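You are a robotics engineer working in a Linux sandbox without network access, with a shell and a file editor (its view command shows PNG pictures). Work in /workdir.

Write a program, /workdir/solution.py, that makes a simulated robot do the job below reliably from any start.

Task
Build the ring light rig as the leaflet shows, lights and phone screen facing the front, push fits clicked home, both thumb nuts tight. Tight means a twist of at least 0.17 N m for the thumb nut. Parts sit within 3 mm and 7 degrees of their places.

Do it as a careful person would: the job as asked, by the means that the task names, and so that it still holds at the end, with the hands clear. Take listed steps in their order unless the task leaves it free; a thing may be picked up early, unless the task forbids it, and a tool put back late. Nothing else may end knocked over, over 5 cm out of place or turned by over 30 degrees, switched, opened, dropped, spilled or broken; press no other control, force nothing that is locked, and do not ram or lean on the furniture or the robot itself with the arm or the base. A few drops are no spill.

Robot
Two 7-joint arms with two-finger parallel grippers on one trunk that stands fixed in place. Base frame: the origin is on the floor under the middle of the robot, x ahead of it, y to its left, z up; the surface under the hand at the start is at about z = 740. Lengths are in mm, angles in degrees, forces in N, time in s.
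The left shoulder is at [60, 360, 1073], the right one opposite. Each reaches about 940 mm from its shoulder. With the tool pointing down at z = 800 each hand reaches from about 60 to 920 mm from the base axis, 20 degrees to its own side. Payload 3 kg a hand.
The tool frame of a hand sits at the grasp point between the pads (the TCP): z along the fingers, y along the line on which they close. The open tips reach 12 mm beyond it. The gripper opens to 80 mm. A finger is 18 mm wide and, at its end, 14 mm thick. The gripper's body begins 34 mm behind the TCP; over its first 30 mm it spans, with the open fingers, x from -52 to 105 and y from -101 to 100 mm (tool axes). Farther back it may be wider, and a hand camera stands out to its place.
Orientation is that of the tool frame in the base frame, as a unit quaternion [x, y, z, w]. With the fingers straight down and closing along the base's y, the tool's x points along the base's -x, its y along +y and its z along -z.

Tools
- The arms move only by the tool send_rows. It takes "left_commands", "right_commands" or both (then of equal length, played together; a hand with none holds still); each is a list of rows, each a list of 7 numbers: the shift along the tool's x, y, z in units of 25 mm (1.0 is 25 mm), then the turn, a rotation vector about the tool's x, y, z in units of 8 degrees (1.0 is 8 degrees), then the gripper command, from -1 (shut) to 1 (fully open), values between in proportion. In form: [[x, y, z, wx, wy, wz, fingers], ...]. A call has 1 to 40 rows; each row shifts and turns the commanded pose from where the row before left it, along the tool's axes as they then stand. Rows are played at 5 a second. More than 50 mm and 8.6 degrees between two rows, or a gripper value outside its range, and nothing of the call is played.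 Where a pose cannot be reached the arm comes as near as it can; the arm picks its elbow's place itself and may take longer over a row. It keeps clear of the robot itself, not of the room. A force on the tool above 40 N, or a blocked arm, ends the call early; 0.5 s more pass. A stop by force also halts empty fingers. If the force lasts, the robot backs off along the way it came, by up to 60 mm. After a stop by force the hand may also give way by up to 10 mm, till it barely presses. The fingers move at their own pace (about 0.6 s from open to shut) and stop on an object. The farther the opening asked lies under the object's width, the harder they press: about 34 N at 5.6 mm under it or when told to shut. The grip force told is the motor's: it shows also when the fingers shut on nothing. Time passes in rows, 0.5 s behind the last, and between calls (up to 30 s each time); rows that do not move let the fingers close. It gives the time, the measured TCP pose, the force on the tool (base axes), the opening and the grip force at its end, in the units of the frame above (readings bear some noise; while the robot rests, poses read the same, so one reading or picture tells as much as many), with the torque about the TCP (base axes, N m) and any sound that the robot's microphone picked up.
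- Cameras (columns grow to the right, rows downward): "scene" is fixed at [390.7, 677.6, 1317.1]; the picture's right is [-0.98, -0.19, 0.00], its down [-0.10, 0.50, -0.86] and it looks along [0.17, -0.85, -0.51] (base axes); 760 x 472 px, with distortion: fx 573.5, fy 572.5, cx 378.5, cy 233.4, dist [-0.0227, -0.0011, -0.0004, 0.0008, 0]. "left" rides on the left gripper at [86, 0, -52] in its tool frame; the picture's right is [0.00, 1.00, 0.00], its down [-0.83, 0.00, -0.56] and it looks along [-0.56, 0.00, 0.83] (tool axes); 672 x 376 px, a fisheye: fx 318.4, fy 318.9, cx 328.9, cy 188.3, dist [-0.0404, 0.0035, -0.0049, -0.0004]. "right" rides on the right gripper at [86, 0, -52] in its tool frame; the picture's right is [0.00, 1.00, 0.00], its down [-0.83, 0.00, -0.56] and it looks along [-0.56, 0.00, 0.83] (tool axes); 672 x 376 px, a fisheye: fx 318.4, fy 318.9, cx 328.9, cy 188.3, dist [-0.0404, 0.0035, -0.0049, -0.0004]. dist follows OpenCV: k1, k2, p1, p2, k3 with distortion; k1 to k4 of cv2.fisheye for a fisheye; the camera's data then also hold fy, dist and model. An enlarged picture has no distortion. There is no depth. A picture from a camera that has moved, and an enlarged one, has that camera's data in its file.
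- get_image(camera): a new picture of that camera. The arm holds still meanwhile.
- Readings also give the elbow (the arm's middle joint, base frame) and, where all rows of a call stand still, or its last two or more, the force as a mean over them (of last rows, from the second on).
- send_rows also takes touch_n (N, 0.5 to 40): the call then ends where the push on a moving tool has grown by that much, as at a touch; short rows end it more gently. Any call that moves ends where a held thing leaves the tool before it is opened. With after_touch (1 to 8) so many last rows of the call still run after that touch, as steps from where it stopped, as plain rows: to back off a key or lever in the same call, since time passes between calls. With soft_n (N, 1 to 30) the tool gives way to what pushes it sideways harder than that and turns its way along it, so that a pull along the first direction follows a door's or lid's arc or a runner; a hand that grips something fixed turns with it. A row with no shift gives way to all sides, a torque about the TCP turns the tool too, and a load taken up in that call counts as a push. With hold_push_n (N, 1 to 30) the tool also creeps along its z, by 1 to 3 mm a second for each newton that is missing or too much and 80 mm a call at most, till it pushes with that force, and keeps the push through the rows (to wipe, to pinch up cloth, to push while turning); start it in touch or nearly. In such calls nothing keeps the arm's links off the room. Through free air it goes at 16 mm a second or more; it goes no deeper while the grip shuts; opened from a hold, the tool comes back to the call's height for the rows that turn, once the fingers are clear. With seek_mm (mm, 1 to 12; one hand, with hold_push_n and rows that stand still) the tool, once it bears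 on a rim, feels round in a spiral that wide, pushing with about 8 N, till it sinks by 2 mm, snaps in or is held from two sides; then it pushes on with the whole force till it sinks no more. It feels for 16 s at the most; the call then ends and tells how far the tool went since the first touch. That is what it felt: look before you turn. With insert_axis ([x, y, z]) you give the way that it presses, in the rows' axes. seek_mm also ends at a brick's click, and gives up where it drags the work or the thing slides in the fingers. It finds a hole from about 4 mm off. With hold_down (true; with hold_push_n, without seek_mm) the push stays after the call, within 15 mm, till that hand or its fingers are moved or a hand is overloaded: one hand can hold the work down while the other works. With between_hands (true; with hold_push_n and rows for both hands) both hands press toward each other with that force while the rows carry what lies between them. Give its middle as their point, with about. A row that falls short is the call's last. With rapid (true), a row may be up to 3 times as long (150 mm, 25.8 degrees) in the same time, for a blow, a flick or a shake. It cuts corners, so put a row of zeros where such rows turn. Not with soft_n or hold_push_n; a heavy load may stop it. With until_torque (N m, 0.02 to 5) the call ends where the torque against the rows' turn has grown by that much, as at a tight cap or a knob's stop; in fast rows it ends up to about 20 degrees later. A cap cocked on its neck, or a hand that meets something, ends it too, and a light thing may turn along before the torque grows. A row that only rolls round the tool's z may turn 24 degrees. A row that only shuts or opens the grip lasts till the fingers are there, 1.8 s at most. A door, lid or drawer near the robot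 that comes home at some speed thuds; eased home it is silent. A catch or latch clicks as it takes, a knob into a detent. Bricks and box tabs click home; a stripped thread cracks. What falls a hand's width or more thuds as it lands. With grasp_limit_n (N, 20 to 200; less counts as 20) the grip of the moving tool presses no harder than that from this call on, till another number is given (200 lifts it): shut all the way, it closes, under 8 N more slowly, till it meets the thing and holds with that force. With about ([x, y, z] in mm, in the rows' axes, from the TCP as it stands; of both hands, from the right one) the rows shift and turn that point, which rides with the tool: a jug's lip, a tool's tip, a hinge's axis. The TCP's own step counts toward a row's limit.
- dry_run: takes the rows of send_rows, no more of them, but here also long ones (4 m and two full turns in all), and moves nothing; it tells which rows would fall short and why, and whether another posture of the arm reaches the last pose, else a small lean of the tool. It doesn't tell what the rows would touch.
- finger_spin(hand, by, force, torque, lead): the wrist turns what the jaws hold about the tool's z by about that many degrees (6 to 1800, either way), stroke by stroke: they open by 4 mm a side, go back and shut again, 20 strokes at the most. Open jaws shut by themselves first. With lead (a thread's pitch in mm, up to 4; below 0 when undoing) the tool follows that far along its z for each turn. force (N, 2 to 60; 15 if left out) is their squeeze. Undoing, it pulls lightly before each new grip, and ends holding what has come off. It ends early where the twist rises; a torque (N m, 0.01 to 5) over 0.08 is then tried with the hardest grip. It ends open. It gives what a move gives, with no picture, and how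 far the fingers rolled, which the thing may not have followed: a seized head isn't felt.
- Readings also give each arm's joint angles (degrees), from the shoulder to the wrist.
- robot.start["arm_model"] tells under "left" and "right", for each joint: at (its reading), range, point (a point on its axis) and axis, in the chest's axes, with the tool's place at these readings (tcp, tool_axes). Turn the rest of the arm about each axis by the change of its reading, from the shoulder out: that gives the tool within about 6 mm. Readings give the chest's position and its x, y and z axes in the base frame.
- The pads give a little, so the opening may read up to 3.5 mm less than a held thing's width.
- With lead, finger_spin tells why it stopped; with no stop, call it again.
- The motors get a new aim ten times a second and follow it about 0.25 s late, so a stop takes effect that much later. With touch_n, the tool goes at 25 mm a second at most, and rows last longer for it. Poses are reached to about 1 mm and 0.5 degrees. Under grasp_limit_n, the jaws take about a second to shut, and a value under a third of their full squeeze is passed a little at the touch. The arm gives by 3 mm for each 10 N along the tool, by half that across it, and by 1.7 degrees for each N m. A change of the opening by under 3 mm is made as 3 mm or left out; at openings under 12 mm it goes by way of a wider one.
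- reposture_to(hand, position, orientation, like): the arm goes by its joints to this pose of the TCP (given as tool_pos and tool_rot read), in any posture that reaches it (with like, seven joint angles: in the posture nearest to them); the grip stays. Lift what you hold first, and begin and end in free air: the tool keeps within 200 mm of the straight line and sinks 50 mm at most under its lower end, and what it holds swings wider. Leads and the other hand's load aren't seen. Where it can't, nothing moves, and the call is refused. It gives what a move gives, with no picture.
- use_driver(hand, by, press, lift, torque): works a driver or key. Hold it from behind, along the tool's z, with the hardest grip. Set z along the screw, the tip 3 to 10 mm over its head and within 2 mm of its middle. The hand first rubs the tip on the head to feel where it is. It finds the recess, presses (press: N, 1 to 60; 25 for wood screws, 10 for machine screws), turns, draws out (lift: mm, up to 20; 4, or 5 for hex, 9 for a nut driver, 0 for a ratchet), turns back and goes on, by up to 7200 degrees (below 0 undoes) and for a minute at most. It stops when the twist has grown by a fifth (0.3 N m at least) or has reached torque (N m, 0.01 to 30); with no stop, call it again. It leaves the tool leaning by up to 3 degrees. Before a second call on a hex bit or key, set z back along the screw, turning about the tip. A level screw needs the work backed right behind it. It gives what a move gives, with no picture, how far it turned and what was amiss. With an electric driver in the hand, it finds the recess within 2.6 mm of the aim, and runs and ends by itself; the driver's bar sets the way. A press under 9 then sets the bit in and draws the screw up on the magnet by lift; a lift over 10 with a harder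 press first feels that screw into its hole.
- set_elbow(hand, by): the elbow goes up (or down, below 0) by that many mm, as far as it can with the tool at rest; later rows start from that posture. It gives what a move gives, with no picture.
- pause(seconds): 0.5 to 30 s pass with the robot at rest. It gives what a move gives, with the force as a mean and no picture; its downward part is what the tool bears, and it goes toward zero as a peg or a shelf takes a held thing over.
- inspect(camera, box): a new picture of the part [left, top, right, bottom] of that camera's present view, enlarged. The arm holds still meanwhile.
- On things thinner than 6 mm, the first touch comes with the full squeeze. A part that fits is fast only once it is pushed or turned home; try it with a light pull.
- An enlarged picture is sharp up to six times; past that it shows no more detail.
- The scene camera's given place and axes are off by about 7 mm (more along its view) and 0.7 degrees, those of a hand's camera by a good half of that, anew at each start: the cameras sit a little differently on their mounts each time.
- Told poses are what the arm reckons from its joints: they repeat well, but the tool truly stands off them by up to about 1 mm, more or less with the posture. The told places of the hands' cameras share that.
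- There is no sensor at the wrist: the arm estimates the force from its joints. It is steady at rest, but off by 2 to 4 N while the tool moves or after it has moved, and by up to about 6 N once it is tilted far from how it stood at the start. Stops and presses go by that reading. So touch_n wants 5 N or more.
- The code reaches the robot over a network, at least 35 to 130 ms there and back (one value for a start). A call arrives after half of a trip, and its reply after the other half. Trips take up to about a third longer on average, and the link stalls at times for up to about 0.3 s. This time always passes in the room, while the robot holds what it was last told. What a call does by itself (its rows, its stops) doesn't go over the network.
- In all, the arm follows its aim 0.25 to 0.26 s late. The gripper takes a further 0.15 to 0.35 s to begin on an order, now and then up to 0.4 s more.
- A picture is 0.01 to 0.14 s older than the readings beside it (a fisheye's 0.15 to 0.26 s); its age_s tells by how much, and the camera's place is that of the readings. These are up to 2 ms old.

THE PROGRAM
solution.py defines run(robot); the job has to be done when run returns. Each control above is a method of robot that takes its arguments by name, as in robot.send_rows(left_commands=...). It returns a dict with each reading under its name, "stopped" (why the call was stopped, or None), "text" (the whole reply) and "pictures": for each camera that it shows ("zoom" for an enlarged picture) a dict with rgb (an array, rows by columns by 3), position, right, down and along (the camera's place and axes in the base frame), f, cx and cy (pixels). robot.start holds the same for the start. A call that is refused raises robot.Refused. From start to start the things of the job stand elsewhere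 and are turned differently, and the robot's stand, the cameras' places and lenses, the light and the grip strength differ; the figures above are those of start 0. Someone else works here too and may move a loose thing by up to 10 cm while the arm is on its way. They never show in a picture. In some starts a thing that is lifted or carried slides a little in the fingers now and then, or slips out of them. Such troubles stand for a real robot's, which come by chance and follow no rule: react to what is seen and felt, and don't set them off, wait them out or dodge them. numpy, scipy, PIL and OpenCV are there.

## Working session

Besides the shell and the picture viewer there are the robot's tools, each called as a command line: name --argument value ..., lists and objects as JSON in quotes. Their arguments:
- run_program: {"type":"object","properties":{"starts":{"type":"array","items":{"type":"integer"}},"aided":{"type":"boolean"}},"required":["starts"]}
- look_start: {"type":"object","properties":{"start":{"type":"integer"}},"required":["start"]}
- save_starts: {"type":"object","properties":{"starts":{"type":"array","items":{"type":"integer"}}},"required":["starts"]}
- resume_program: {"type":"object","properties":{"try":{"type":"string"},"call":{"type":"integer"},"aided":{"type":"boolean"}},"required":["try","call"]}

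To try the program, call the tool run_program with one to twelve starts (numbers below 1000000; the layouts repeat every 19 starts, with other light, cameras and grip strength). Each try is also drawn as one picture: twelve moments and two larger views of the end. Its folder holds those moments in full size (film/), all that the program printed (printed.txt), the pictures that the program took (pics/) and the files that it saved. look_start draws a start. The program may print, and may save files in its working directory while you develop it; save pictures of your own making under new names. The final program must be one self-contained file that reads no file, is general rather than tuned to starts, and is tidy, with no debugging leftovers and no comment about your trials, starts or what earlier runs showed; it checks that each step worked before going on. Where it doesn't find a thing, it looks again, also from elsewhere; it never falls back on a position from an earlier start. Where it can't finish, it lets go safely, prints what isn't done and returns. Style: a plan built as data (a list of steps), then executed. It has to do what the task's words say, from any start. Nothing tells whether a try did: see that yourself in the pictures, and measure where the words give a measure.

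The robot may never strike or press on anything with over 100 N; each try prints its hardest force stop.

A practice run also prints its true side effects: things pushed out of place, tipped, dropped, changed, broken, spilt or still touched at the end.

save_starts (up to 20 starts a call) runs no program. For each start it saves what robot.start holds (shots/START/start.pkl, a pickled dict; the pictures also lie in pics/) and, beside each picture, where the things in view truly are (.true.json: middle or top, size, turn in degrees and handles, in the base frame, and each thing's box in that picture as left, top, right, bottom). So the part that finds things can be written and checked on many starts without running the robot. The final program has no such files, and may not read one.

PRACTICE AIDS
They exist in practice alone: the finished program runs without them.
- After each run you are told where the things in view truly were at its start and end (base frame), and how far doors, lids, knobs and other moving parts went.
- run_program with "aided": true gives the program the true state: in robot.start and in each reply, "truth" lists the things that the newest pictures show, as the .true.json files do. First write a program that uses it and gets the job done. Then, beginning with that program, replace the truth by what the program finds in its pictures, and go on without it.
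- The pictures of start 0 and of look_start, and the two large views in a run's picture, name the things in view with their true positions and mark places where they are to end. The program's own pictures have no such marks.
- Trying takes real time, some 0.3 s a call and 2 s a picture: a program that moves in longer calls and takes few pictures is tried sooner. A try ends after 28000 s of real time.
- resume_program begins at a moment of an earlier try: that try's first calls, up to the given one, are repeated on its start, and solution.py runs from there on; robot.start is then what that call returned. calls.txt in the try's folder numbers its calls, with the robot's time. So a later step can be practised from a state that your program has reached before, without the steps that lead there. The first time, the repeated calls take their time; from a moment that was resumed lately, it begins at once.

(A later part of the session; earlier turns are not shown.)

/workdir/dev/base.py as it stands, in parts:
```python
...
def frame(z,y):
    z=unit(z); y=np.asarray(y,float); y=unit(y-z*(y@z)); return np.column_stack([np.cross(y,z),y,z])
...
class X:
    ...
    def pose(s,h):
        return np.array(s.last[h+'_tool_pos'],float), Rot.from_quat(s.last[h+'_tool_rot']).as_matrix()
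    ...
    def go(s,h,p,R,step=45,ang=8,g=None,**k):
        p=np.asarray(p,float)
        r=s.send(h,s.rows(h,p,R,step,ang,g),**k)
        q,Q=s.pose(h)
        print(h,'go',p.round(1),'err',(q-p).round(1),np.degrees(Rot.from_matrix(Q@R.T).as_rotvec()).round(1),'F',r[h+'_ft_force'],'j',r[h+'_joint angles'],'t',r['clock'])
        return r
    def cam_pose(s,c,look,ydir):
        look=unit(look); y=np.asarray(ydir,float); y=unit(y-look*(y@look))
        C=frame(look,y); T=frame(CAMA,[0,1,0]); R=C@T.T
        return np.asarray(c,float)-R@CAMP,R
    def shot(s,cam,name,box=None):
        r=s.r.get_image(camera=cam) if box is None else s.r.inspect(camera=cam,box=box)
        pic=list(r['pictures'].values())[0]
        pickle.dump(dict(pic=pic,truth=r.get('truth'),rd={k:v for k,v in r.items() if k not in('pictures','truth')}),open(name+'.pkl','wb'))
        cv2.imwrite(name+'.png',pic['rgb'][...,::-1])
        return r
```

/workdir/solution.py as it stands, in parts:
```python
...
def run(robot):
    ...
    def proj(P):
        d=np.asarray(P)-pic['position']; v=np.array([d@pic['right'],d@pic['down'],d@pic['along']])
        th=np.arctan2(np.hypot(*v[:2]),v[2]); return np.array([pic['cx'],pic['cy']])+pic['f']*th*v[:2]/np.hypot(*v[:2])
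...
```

View /workdir/dev/leafrow0.png

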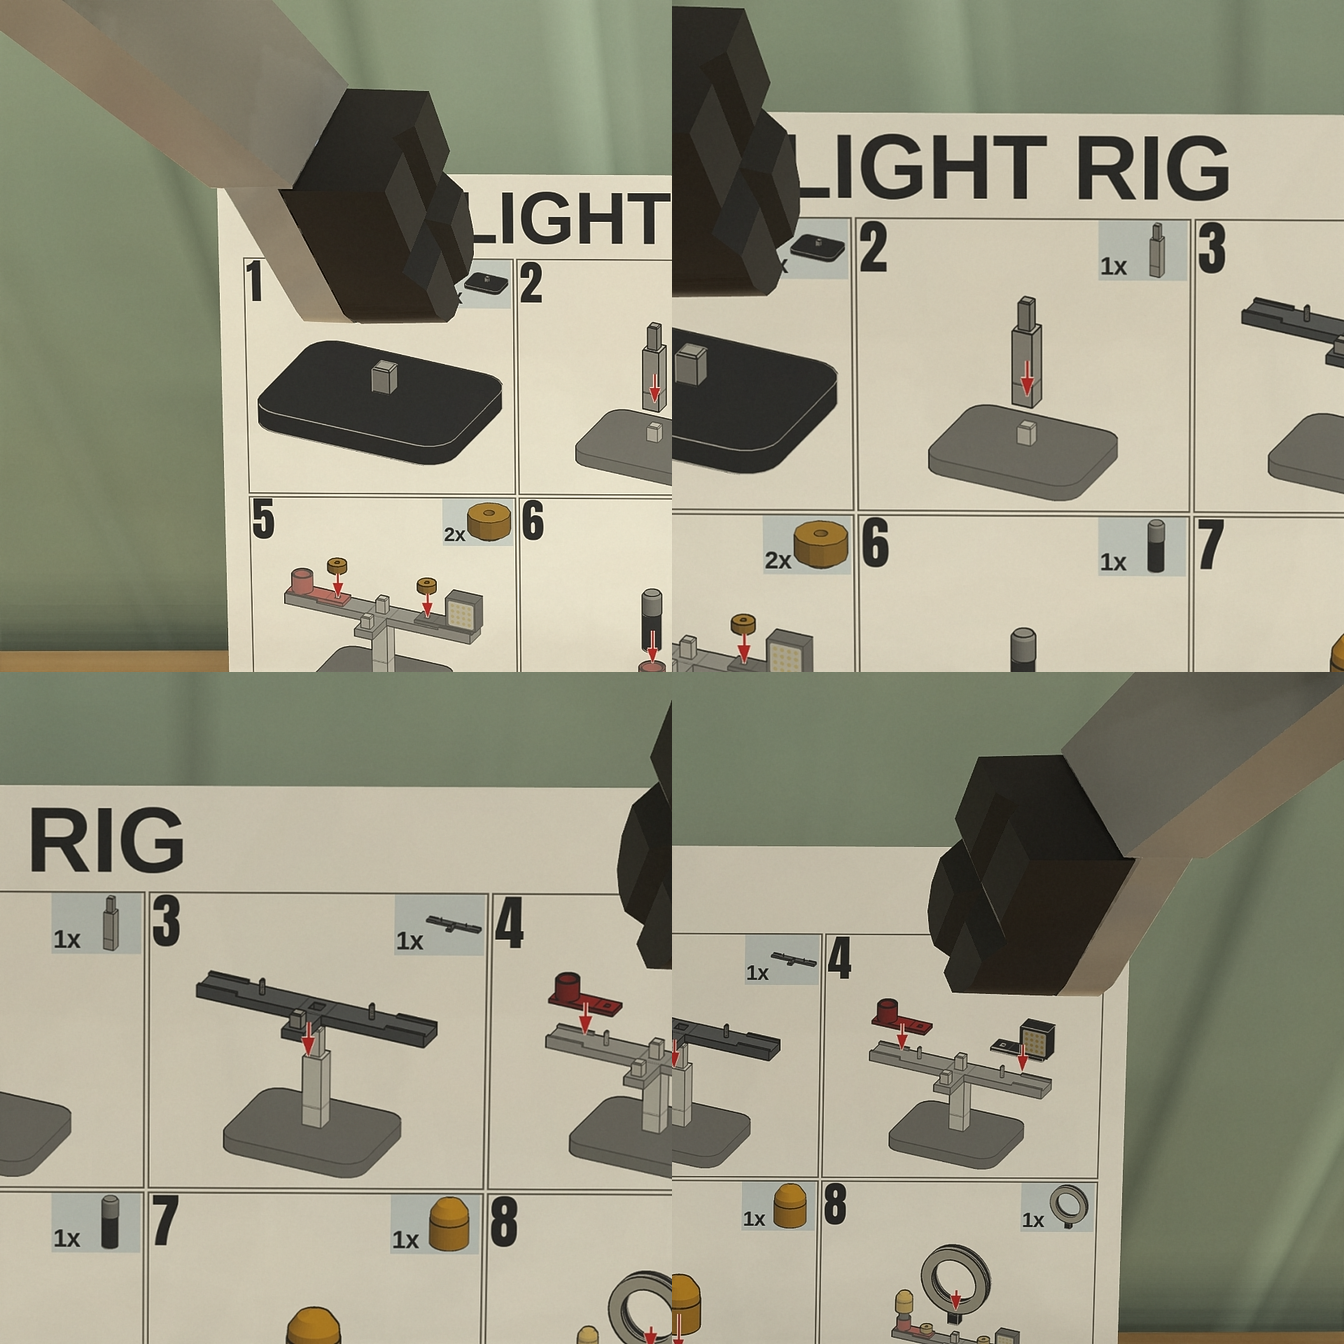

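View /workdir/dev/leafrow1.png

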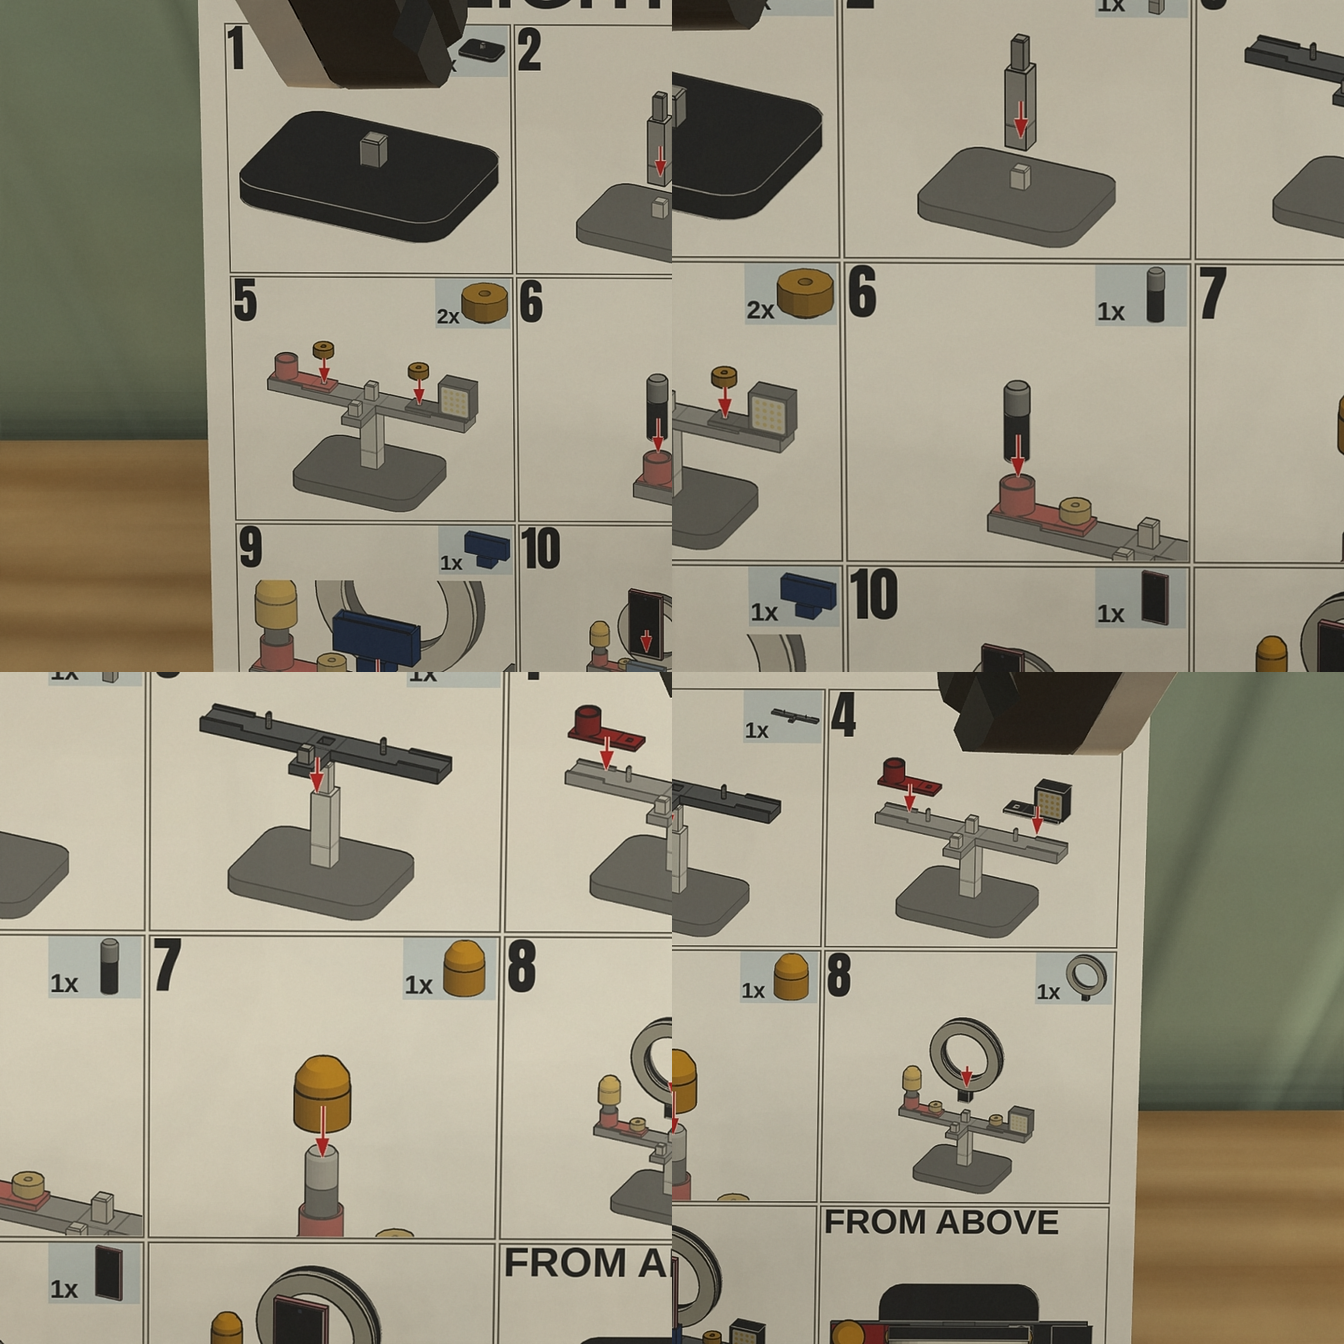

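View /workdir/dev/leafrow2.png

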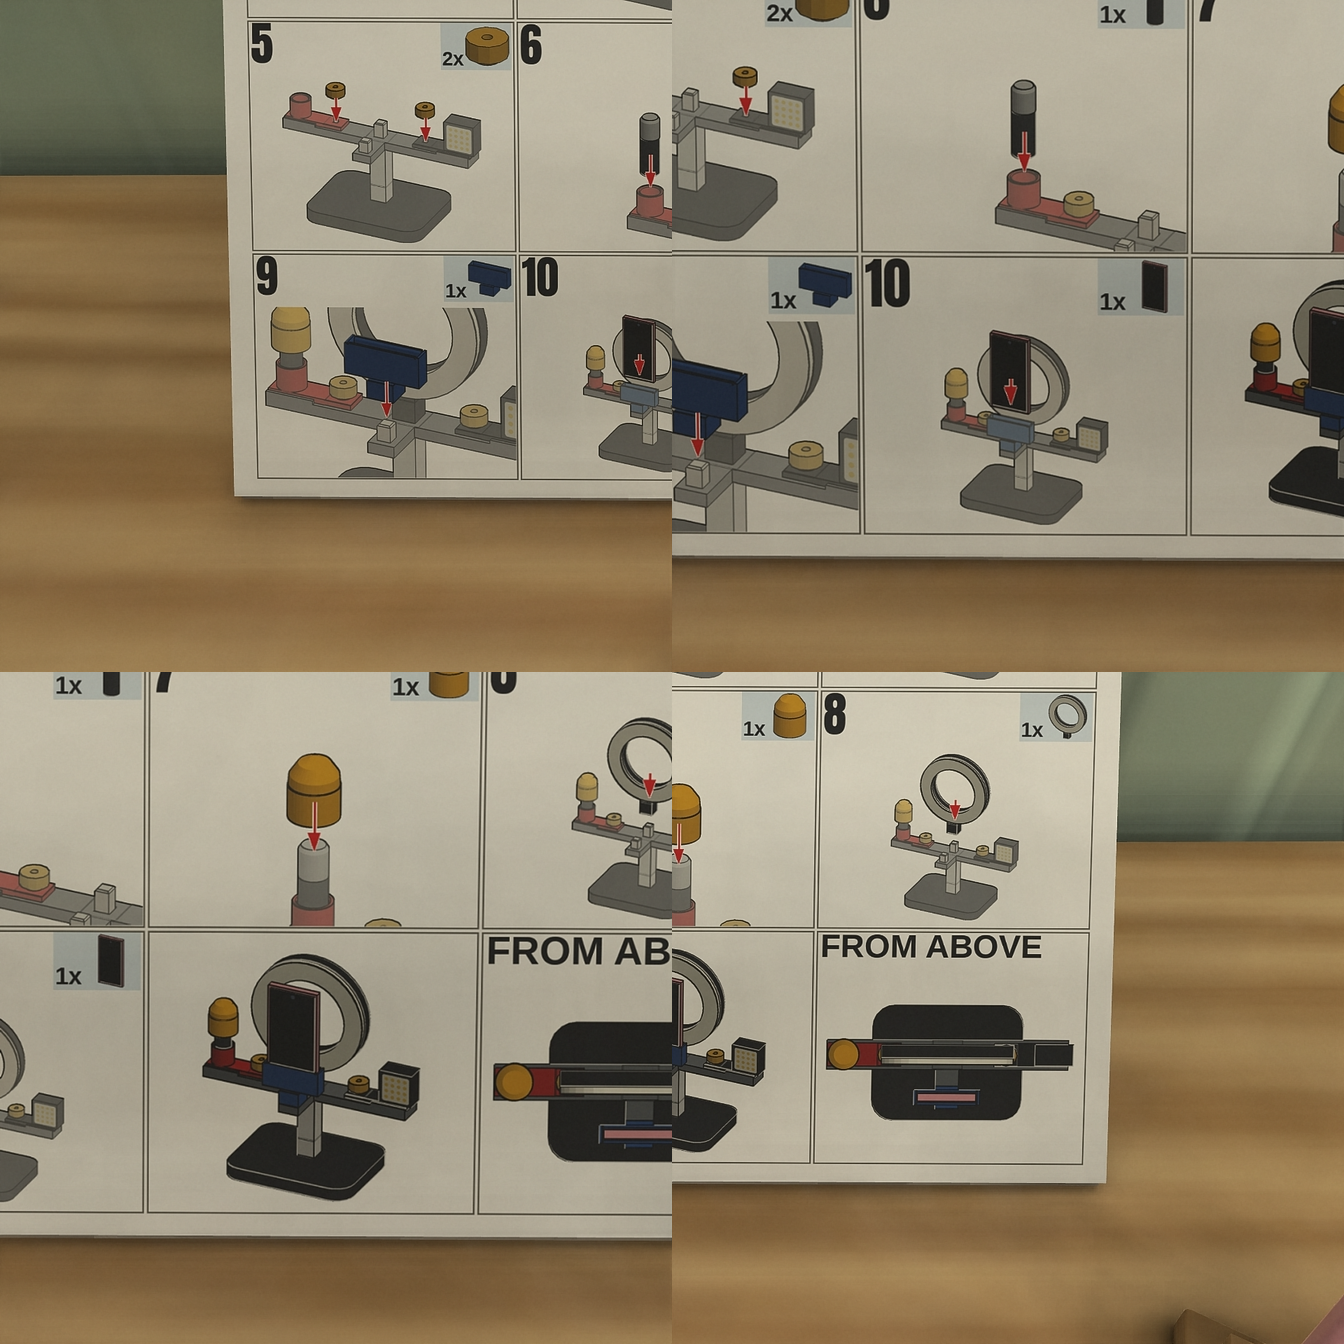

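```bash
cd /workdir; cat runs/003_start0/pics/00[4-7]*.json; cat > dev/e2.py <<'EOF'
def proj(pic,P):
    d=np.asarray(P)-pic['position']; v=np.array([d@pic['right'],d@pic['down'],d@pic['along']])
    th=np.arctan2(np.hypot(*v[:2]),v[2]); return np.array([pic['cx'],pic['cy']])+pic['f']*th*v[:2]/max(1e-9,np.hypot(*v[:2]))
def run(robot):
    x=X(robot)
    T={}
    for t in robot.start['truth']: T.setdefault(t['name'],t)
    def view(h,name,tag,az,el,dist,half,off=(0,0,0)):
        c=np.array(T[name]['centre'])+off
        az,el=np.radians([az,el])
        look=np.array([np.cos(az)*np.cos(el),np.sin(az)*np.cos(el),-np.sin(el)])
        p,R=x.cam_pose(c-dist*look,look,[-np.sin(az),np.cos(az),0])
        q,Q=x.pose(h)
        top=max(q[2],p[2],980)
        x.go(h,[q[0],q[1],top],Q); x.go(h,[p[0],p[1],top],R); x.go(h,p,R)
        x.last=robot.pause(seconds=0.5)
        w=318*half/dist
        r=x.shot(h,f"{name.replace(' ','_')}_{tag}",[int(329-w),int(188-w*0.56),int(329+w),int(188+w*0.56)])
    x.go('left',[480,350,1030],x.pose('left')[1])
    for name,half,dist in [('ring light',110,280),('phone cradle',55,220),('square column',75,260),('pink phone',95,280),('weighted base',120,280),('thumb nut',25,200),('foam windshield',40,200),('microphone',50,220)]:
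        for tag,az,el in [('a',0,56),('b',65,50),('c',-65,50)]:
            if name=='microphone' and tag!='a': az*=0.4
            view('right',name,tag,az,el,dist,half)
    x.go('right',[450,-400,1050],frame([0,0,-1],[0,1,0]))
    for name,half,dist in [('cross bar',160,300),('microphone holder',55,200),('fill light',60,200)]:
        for tag,az,el in [('a',0,56),('b',65,50),('c',-65,50)]:
            view('left',name,tag,az,el,dist,half)
EOF
cat dev/base.py dev/e2.py > solution.py
```

```text
{"position": [698.2, -185.7, 1059.5], "right": [0.0045, 1.0, -0.0005], "down": [0.5438, -0.002, 0.8392], "along": [0.8392, -0.0041, -0.5438], "f": 902.3, "cx": -134.8, "cy": 102.3, "age_s": 0.216}{"position": [698.5, -185.6, 1060.3], "right": [0.0053, 1.0, -0.0001], "down": [0.5422, -0.0028, 0.8403], "along": [0.8403, -0.0045, -0.5422], "f": 1120.8, "cx": 130.0, "cy": 68.9, "age_s": 0.213}{"position": [698.4, -185.5, 1060.2], "right": [0.0051, 1.0, 0.0], "down": [0.5421, -0.0028, 0.8403], "along": [0.8403, -0.0042, -0.5421], "f": 1134.3, "cx": 501.0, "cy": 64.5, "age_s": 0.22}{"position": [698.4, -185.5, 1060.2], "right": [0.005, 1.0, 0.0], "down": [0.542, -0.0028, 0.8404], "along": [0.8404, -0.0042, -0.542], "f": 934.2, "cx": 783.7, "cy": 95.0, "age_s": 0.207}
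```

run_program --starts '[0]' --aided true

```text
start 0: the program ran to its end; ended at 212 s after 167 calls; force stops 0; side effects: none; picture: runs/004_start0/film.png
truly, at the start (base frame, mm): weighted base middle [657.0, -228.0, 761.0], turned 176.0 degrees; cross bar middle [736.0, 108.0, 756.0], turned 96.0 degrees; microphone holder middle [618.0, 104.0, 756.0], turned 28.0 degrees; fill light middle [469.0, 69.0, 766.0], turned -107.0 degrees; pink phone middle [807.0, -416.0, 823.0], turned -121.0 degrees; square column middle [486.0, -412.0, 802.0], turned -116.0 degrees; thumb nut middle [513.0, -171.0, 748.0], turned -102.0 degrees; thumb nut middle [471.0, -267.0, 748.0], turned 29.0 degrees; microphone middle [811.0, -160.0, 751.0], turned -176.0 degrees; foam windshield middle [590.0, -104.0, 758.0], turned 126.0 degrees; ring light middle [603.0, -602.0, 752.0], turned -56.0 degrees; phone cradle middle [638.0, -390.0, 753.0], turned 110.0 degrees
truly, at the end (base frame, mm): weighted base middle [657.0, -228.0, 761.0], turned 176.0 degrees; cross bar middle [736.0, 108.0, 756.0], turned 96.0 degrees; microphone holder middle [618.0, 104.0, 756.0], turned 28.0 degrees; fill light middle [469.0, 69.0, 766.0], turned -107.0 degrees; pink phone middle [807.0, -416.0, 823.0], turned -121.0 degrees; square column middle [486.0, -412.0, 802.0], turned -116.0 degrees; thumb nut middle [513.0, -171.0, 748.0], turned -102.0 degrees; thumb nut middle [471.0, -267.0, 748.0], turned 29.0 degrees; microphone middle [811.0, -160.0, 751.0], turned -176.0 degrees; foam windshield middle [590.0, -104.0, 758.0], turned 126.0 degrees; ring light middle [603.0, -602.0, 752.0], turned -56.0 degrees; phone cradle middle [638.0, -390.0,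 753.0], turned 110.0 degrees
 t 171.6
left go [693.  201.4 980. ] err [ 0.2  0.1 -0.4] [-0.   0.   0.1] F [-0.6, -2.5, -2.5] j [4.3, 21.5, 9.7, 104.5, 1.0, 50.5, -52.3] t 173.7
left go [592.1 104.  980. ] err [ 0.2 -0.2  0.9] [-0.2  0.2  0.3] F [0.5, 0.0, -2.5] j [20.7, 13.0, 5.1, 115.5, -1.1, 51.7, 26.7] t 176.1
left go [592.1 104.  869.6] err [0.1 0.  0.2] [ 0.3 -0.  -0.3] F [-1.0, -1.2, -1.0] j [21.2, 23.8, 4.5, 118.4, -3.3, 38.1, 27.6] t 177.2
left go [592. 104. 980.] err [-0.7 -0.4 -0.3] [0. 0. 0.] F [-2.3, -0.8, -2.1] j [20.7, 13.0, 5.4, 115.8, -1.8, 51.5, 26.6] t 179.7
left go [602.1  69.8 980. ] err [ 0.7  0.4 -0.6] [-0.3  0.1  0.4] F [-0.4, 0.0, -1.2] j [30.9, 17.1, -1.6, 109.7, -6.4, 53.8, 98.5] t 182.1
left go [602.1  69.8 866.3] err [0.  0.3 0.8] [ 0.2  0.  -0.4] F [0.2, -2.6, -0.4] j [31.1, 27.5, -2.0, 112.5, -7.7, 40.8, 99.9] t 183.3
left go [602.   70.1 980. ] err [-0.3  0.2 -0.2] [-0.2  0.  -0. ] F [-0.4, -2.1, -1.4] j [31.2, 16.9, -1.8, 109.9, -6.7, 53.9, 98.2] t 185.7
left go [602.1 138.2 980. ] err [-0.7  0.2  0.3] [ 0.2 -0.2 -0. ] F [-1.0, -1.3, -2.5] j [10.4, 10.5, 11.4, 120.7, 2.4, 44.6, -45.3] t 189.7
left go [602.1 138.2 866.3] err [-0.2 -0.7 -0.1] [-0.1 -0.1 -0.1] F [-0.6, -1.4, -1.1] j [10.9, 22.6, 10.7, 123.1, 0.1, 30.2, -44.4] t 190.9
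left go [602.3 138.1 980. ] err [0.4 0.  0.7] [0. 0. 0.] F [-0.8, -2.6, -0.8] j [9.5, 10.6, 12.3, 120.5, 2.7, 44.7, -45.3] t 193.3
left go [443.1  69.  980. ] err [-0.4  0.7 -0.7] [ 0.  -0.1  0.2] F [-0.8, 0.6, -1.1] j [19.5, -4.4, 17.7, 138.2, 1.8, 46.0, 36.0] t 195.7
left go [443.1  69.  879.6] err [-0.8 -0.3  0.1] [ 0.1  0.3 -0.3] F [0.2, -2.2, -0.1] j [19.6, 8.4, 17.2, 141.0, -4.5, 31.4, 40.1] t 196.9
left go [442.3  68.7 980. ] err [-0.4  0.5  0.4] [-0.  -0.1 -0.1] F [-0.4, -0.6, -1.8] j [19.1, -4.5, 18.1, 138.1, 2.1, 46.5, 35.3] t 199.3
left go [453.1  34.8 980. ] err [ 0.7 -0.2  0.1] [0.  0.  0.5] F [-1.1, -3.2, 0.0] j [19.3, 1.4, 21.7, 131.0, -8.2, 49.7, 111.9] t 201.7
left go [453.1  34.8 876.3] err [-0.1 -0.5 -0.5] [ 0.1 -0.2 -0.2] F [0.3, -1.0, -2.6] j [20.7, 13.7, 19.4, 133.9, -17.8, 35.9, 119.2] t 203.1
left go [452.9  35.  980. ] err [0.3 0.2 0.9] [-0.1  0.1  0. ] F [-0.5, -1.3, -1.7] j [19.5, 1.1, 21.6, 131.3, -8.0, 49.5, 111.2] t 205.5
left go [453.1 103.2 980. ] err [ 0.8 -0.1 -0.9] [ 0.   0.1 -0.3] F [-0.4, -2.2, -0.4] j [23.0, -7.8, 9.5, 143.7, 7.1, 39.4, -38.2] t 209.5
left go [453.1 103.2 876.3] err [-0.6 -0.1  0.6] [ 0.2  0.2 -0.1] F [-0.6, -2.8, -1.0] j [22.8, 6.0, 10.0, 146.7, 5.4, 22.7, -37.2] t 210.7
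```

```bash
cd /workdir; cat > dev/mont.py <<'EOF'
import sys,cv2,numpy as np
def mont(ims,cols,size=None):
    if size: ims=[cv2.resize(i,(size,int(size*i.shape[0]/i.shape[1])),interpolation=cv2.INTER_AREA) for i in ims]
    h=max(i.shape[0] for i in ims); w=max(i.shape[1] for i in ims)
    rows=(len(ims)+cols-1)//cols
    out=np.zeros((rows*h,cols*w,3),np.uint8)
    for k,i in enumerate(ims): out[k//cols*h:k//cols*h+i.shape[0],k%cols*w:k%cols*w+i.shape[1]]=i
    return out
if __name__=='__main__':
    cols=int(sys.argv[2]); size=int(sys.argv[3])
    cv2.imwrite(sys.argv[1],mont([cv2.imread(f) for f in sys.argv[4:]],cols,size or None))
EOF
R=runs/004_start0; python3 dev/mont.py dev/m1.png 3 0 $R/ring_light_?.png $R/phone_cradle_?.png;  python3 dev/mont.py dev/m2.png 3 0 $R/square_column_?.png $R/pink_phone_?.png; python3 dev/mont.py dev/m3.png 3 0 $R/weighted_base_?.png $R/thumb_nut_?.png;python3 dev/mont.py dev/m4.png 3 0 $R/foam*_?.png $R/microphone_?.png; python3 dev/mont.py dev/m5.png 3 0 $R/cross*_?.png $R/microphone_holder_?.png $R/fill*_?.png; grep -c STOP $R/printed.txt; awk '{print}' $R/printed.txt | head -20
```

```text
0
left go [ 480.  350. 1030.] err [ 0.  -1.4  0.3] [0. 0. 0.] F [-1.5, -0.1, -2.2] j [12.0, -19.4, -10.2, 145.5, -4.2, 53.8, 4.8] t 2.8
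right go [ 420.6 -334.7 1040.2] err [0.1 0.  0. ] [0. 0. 0.] F [0.0, -0.3, 0.0] j [0.6, -31.4, 3.4, 154.1, 2.1, 57.2, 2.3] t 3.6
right go [ 532.3 -602.  1040.2] err [-0.2  1.1 -0.2] [ 0.  -0.1  0. ] F [0.8, -0.5, -0.6] j [-11.1, -1.2, -15.8, 124.7, -0.4, 56.4, -26.7] t 6.3
right go [ 532.3 -602.   932. ] err [-0.6 -1.2  0.1] [ 0. -0.  0.] F [-1.5, 0.1, -0.4] j [-11.7, 8.8, -15.6, 130.2, 3.5, 41.5, -29.8] t 8.3
right go [ 531.7 -603.1  980. ] err [-0.1  0.   0.1] [ 0.  -0.1  0. ] F [-0.2, -1.0, -0.4] j [-11.5, 3.8, -15.9, 128.4, 1.3, 48.1, -28.2] t 10.5
right go [ 565.3 -682.8  980. ] err [-0.  -0.1 -0.3] [0.2 0.3 0.1] F [0.4, 0.2, 0.8] j [-22.4, 15.4, -12.2, 112.5, 11.1, 54.3, -106.0] t 12.9
right go [ 565.3 -682.8  923.6] err [ 0.3 -0.4 -0.1] [-0.2 -0.4 -0.1] F [0.8, 0.4, -0.7] j [-23.0, 20.0, -11.3, 115.0, 13.3, 46.6, -107.9] t 13.9
right go [ 565.5 -683.2  980. ] err [0.5 0.1 0.4] [0. 0. 0.] F [-0.9, -0.3, -1.1] j [-22.6, 15.0, -11.9, 113.0, 11.0, 53.4, -105.8] t 16.1
right go [ 565.3 -521.2  980. ] err [-0.5 -0.3 -0.1] [ 0.   0.3 -0.3] F [0.3, 0.2, -0.1] j [-2.8, 2.2, -14.1, 131.4, -5.9, 43.0, 52.7] t 20.1
right go [ 565.3 -521.2  923.6] err [ 0.5 -0.1  0.3] [ 0.2 -0.2  0.4] F [0.2, -0.4, -0.2] j [-3.2, 8.3, -13.7, 133.6, -4.0, 34.3, 51.1] t 21.1
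right go [ 565.9 -521.2  980. ] err [-0.5 -0.1 -0.4] [0. 0. 0.] F [0.1, 0.0, -1.2] j [-2.9, 2.1, -13.9, 131.7, -5.5, 42.4, 51.8] t 23.4
right go [ 600.9 -390.   980. ] err [ 0.4  0.5 -0.1] [-0.1  0.2  0. ] F [0.7, 0.2, -0.9] j [2.0, 5.6, -5.1, 125.9, 0.5, 48.9, -3.5] t 25.8
right go [ 600.9 -390.   883.2] err [-0.2  0.1 -0.2] [-0.  -0.2 -0.1] F [-0.6, 0.3, -0.9] j [1.5, 15.6, -4.6, 129.2, 2.1, 35.2, -4.6] t 27.0
right go [ 600.8 -390.   980. ] err [0.4 0.  0. ] [-0.  -0.1  0. ] F [0.3, 0.0, 0.1] j [1.8, 5.3, -5.0, 126.3, 0.6, 48.2, -3.5] t 29.4
right go [ 616.6 -435.8  980. ] err [ 0.4 -0.3  0.1] [-0.2  0.2  0.5] F [-0.9, -0.6, -0.5] j [-6.0, 7.9, -3.0, 123.1, 7.9, 47.7, -79.7] t 31.8
right go [ 616.6 -435.8  878.6] err [-0.2  0.3 -0.4] [ 0.2  0.2 -0.2] F [0.6, 0.6, -0.1] j [-6.7, 18.5, -1.8, 125.8, 11.3, 34.9, -82.4] t 33.0
right go [ 616.4 -435.6  980. ] err [-0.4  0.4  0. ] [-0.  -0.2 -0.1] F [0.4, 0.4, -0.6] j [-6.5, 7.7, -2.6, 123.5, 8.4, 47.6, -79.4] t 35.4
right go [ 616.6 -344.2  980. ] err [ 0.1  0.4 -0.4] [-0.3 -0.2  0.1] F [0.2, 0.4, -0.7] j [8.6, 6.9, -5.8, 125.0, -7.0, 46.0, 72.6] t 39.4
right go [ 616.6 -344.2  878.6] err [ 0.1 -0.4  0.3] [0.3 0.3 0.3] F [0.0, -0.2, -0.1] j [10.9, 17.7, -8.5, 127.4, -4.9, 33.2, 71.6] t 40.6
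right go [ 616.4 -344.   980. ] err [-0.8 -0.4 -0.5] [0. 0. 0.] F [1.1, 0.0, -1.0] j [11.5, 6.8, -8.8, 125.0, -5.8, 46.4, 71.3] t 43.0
```

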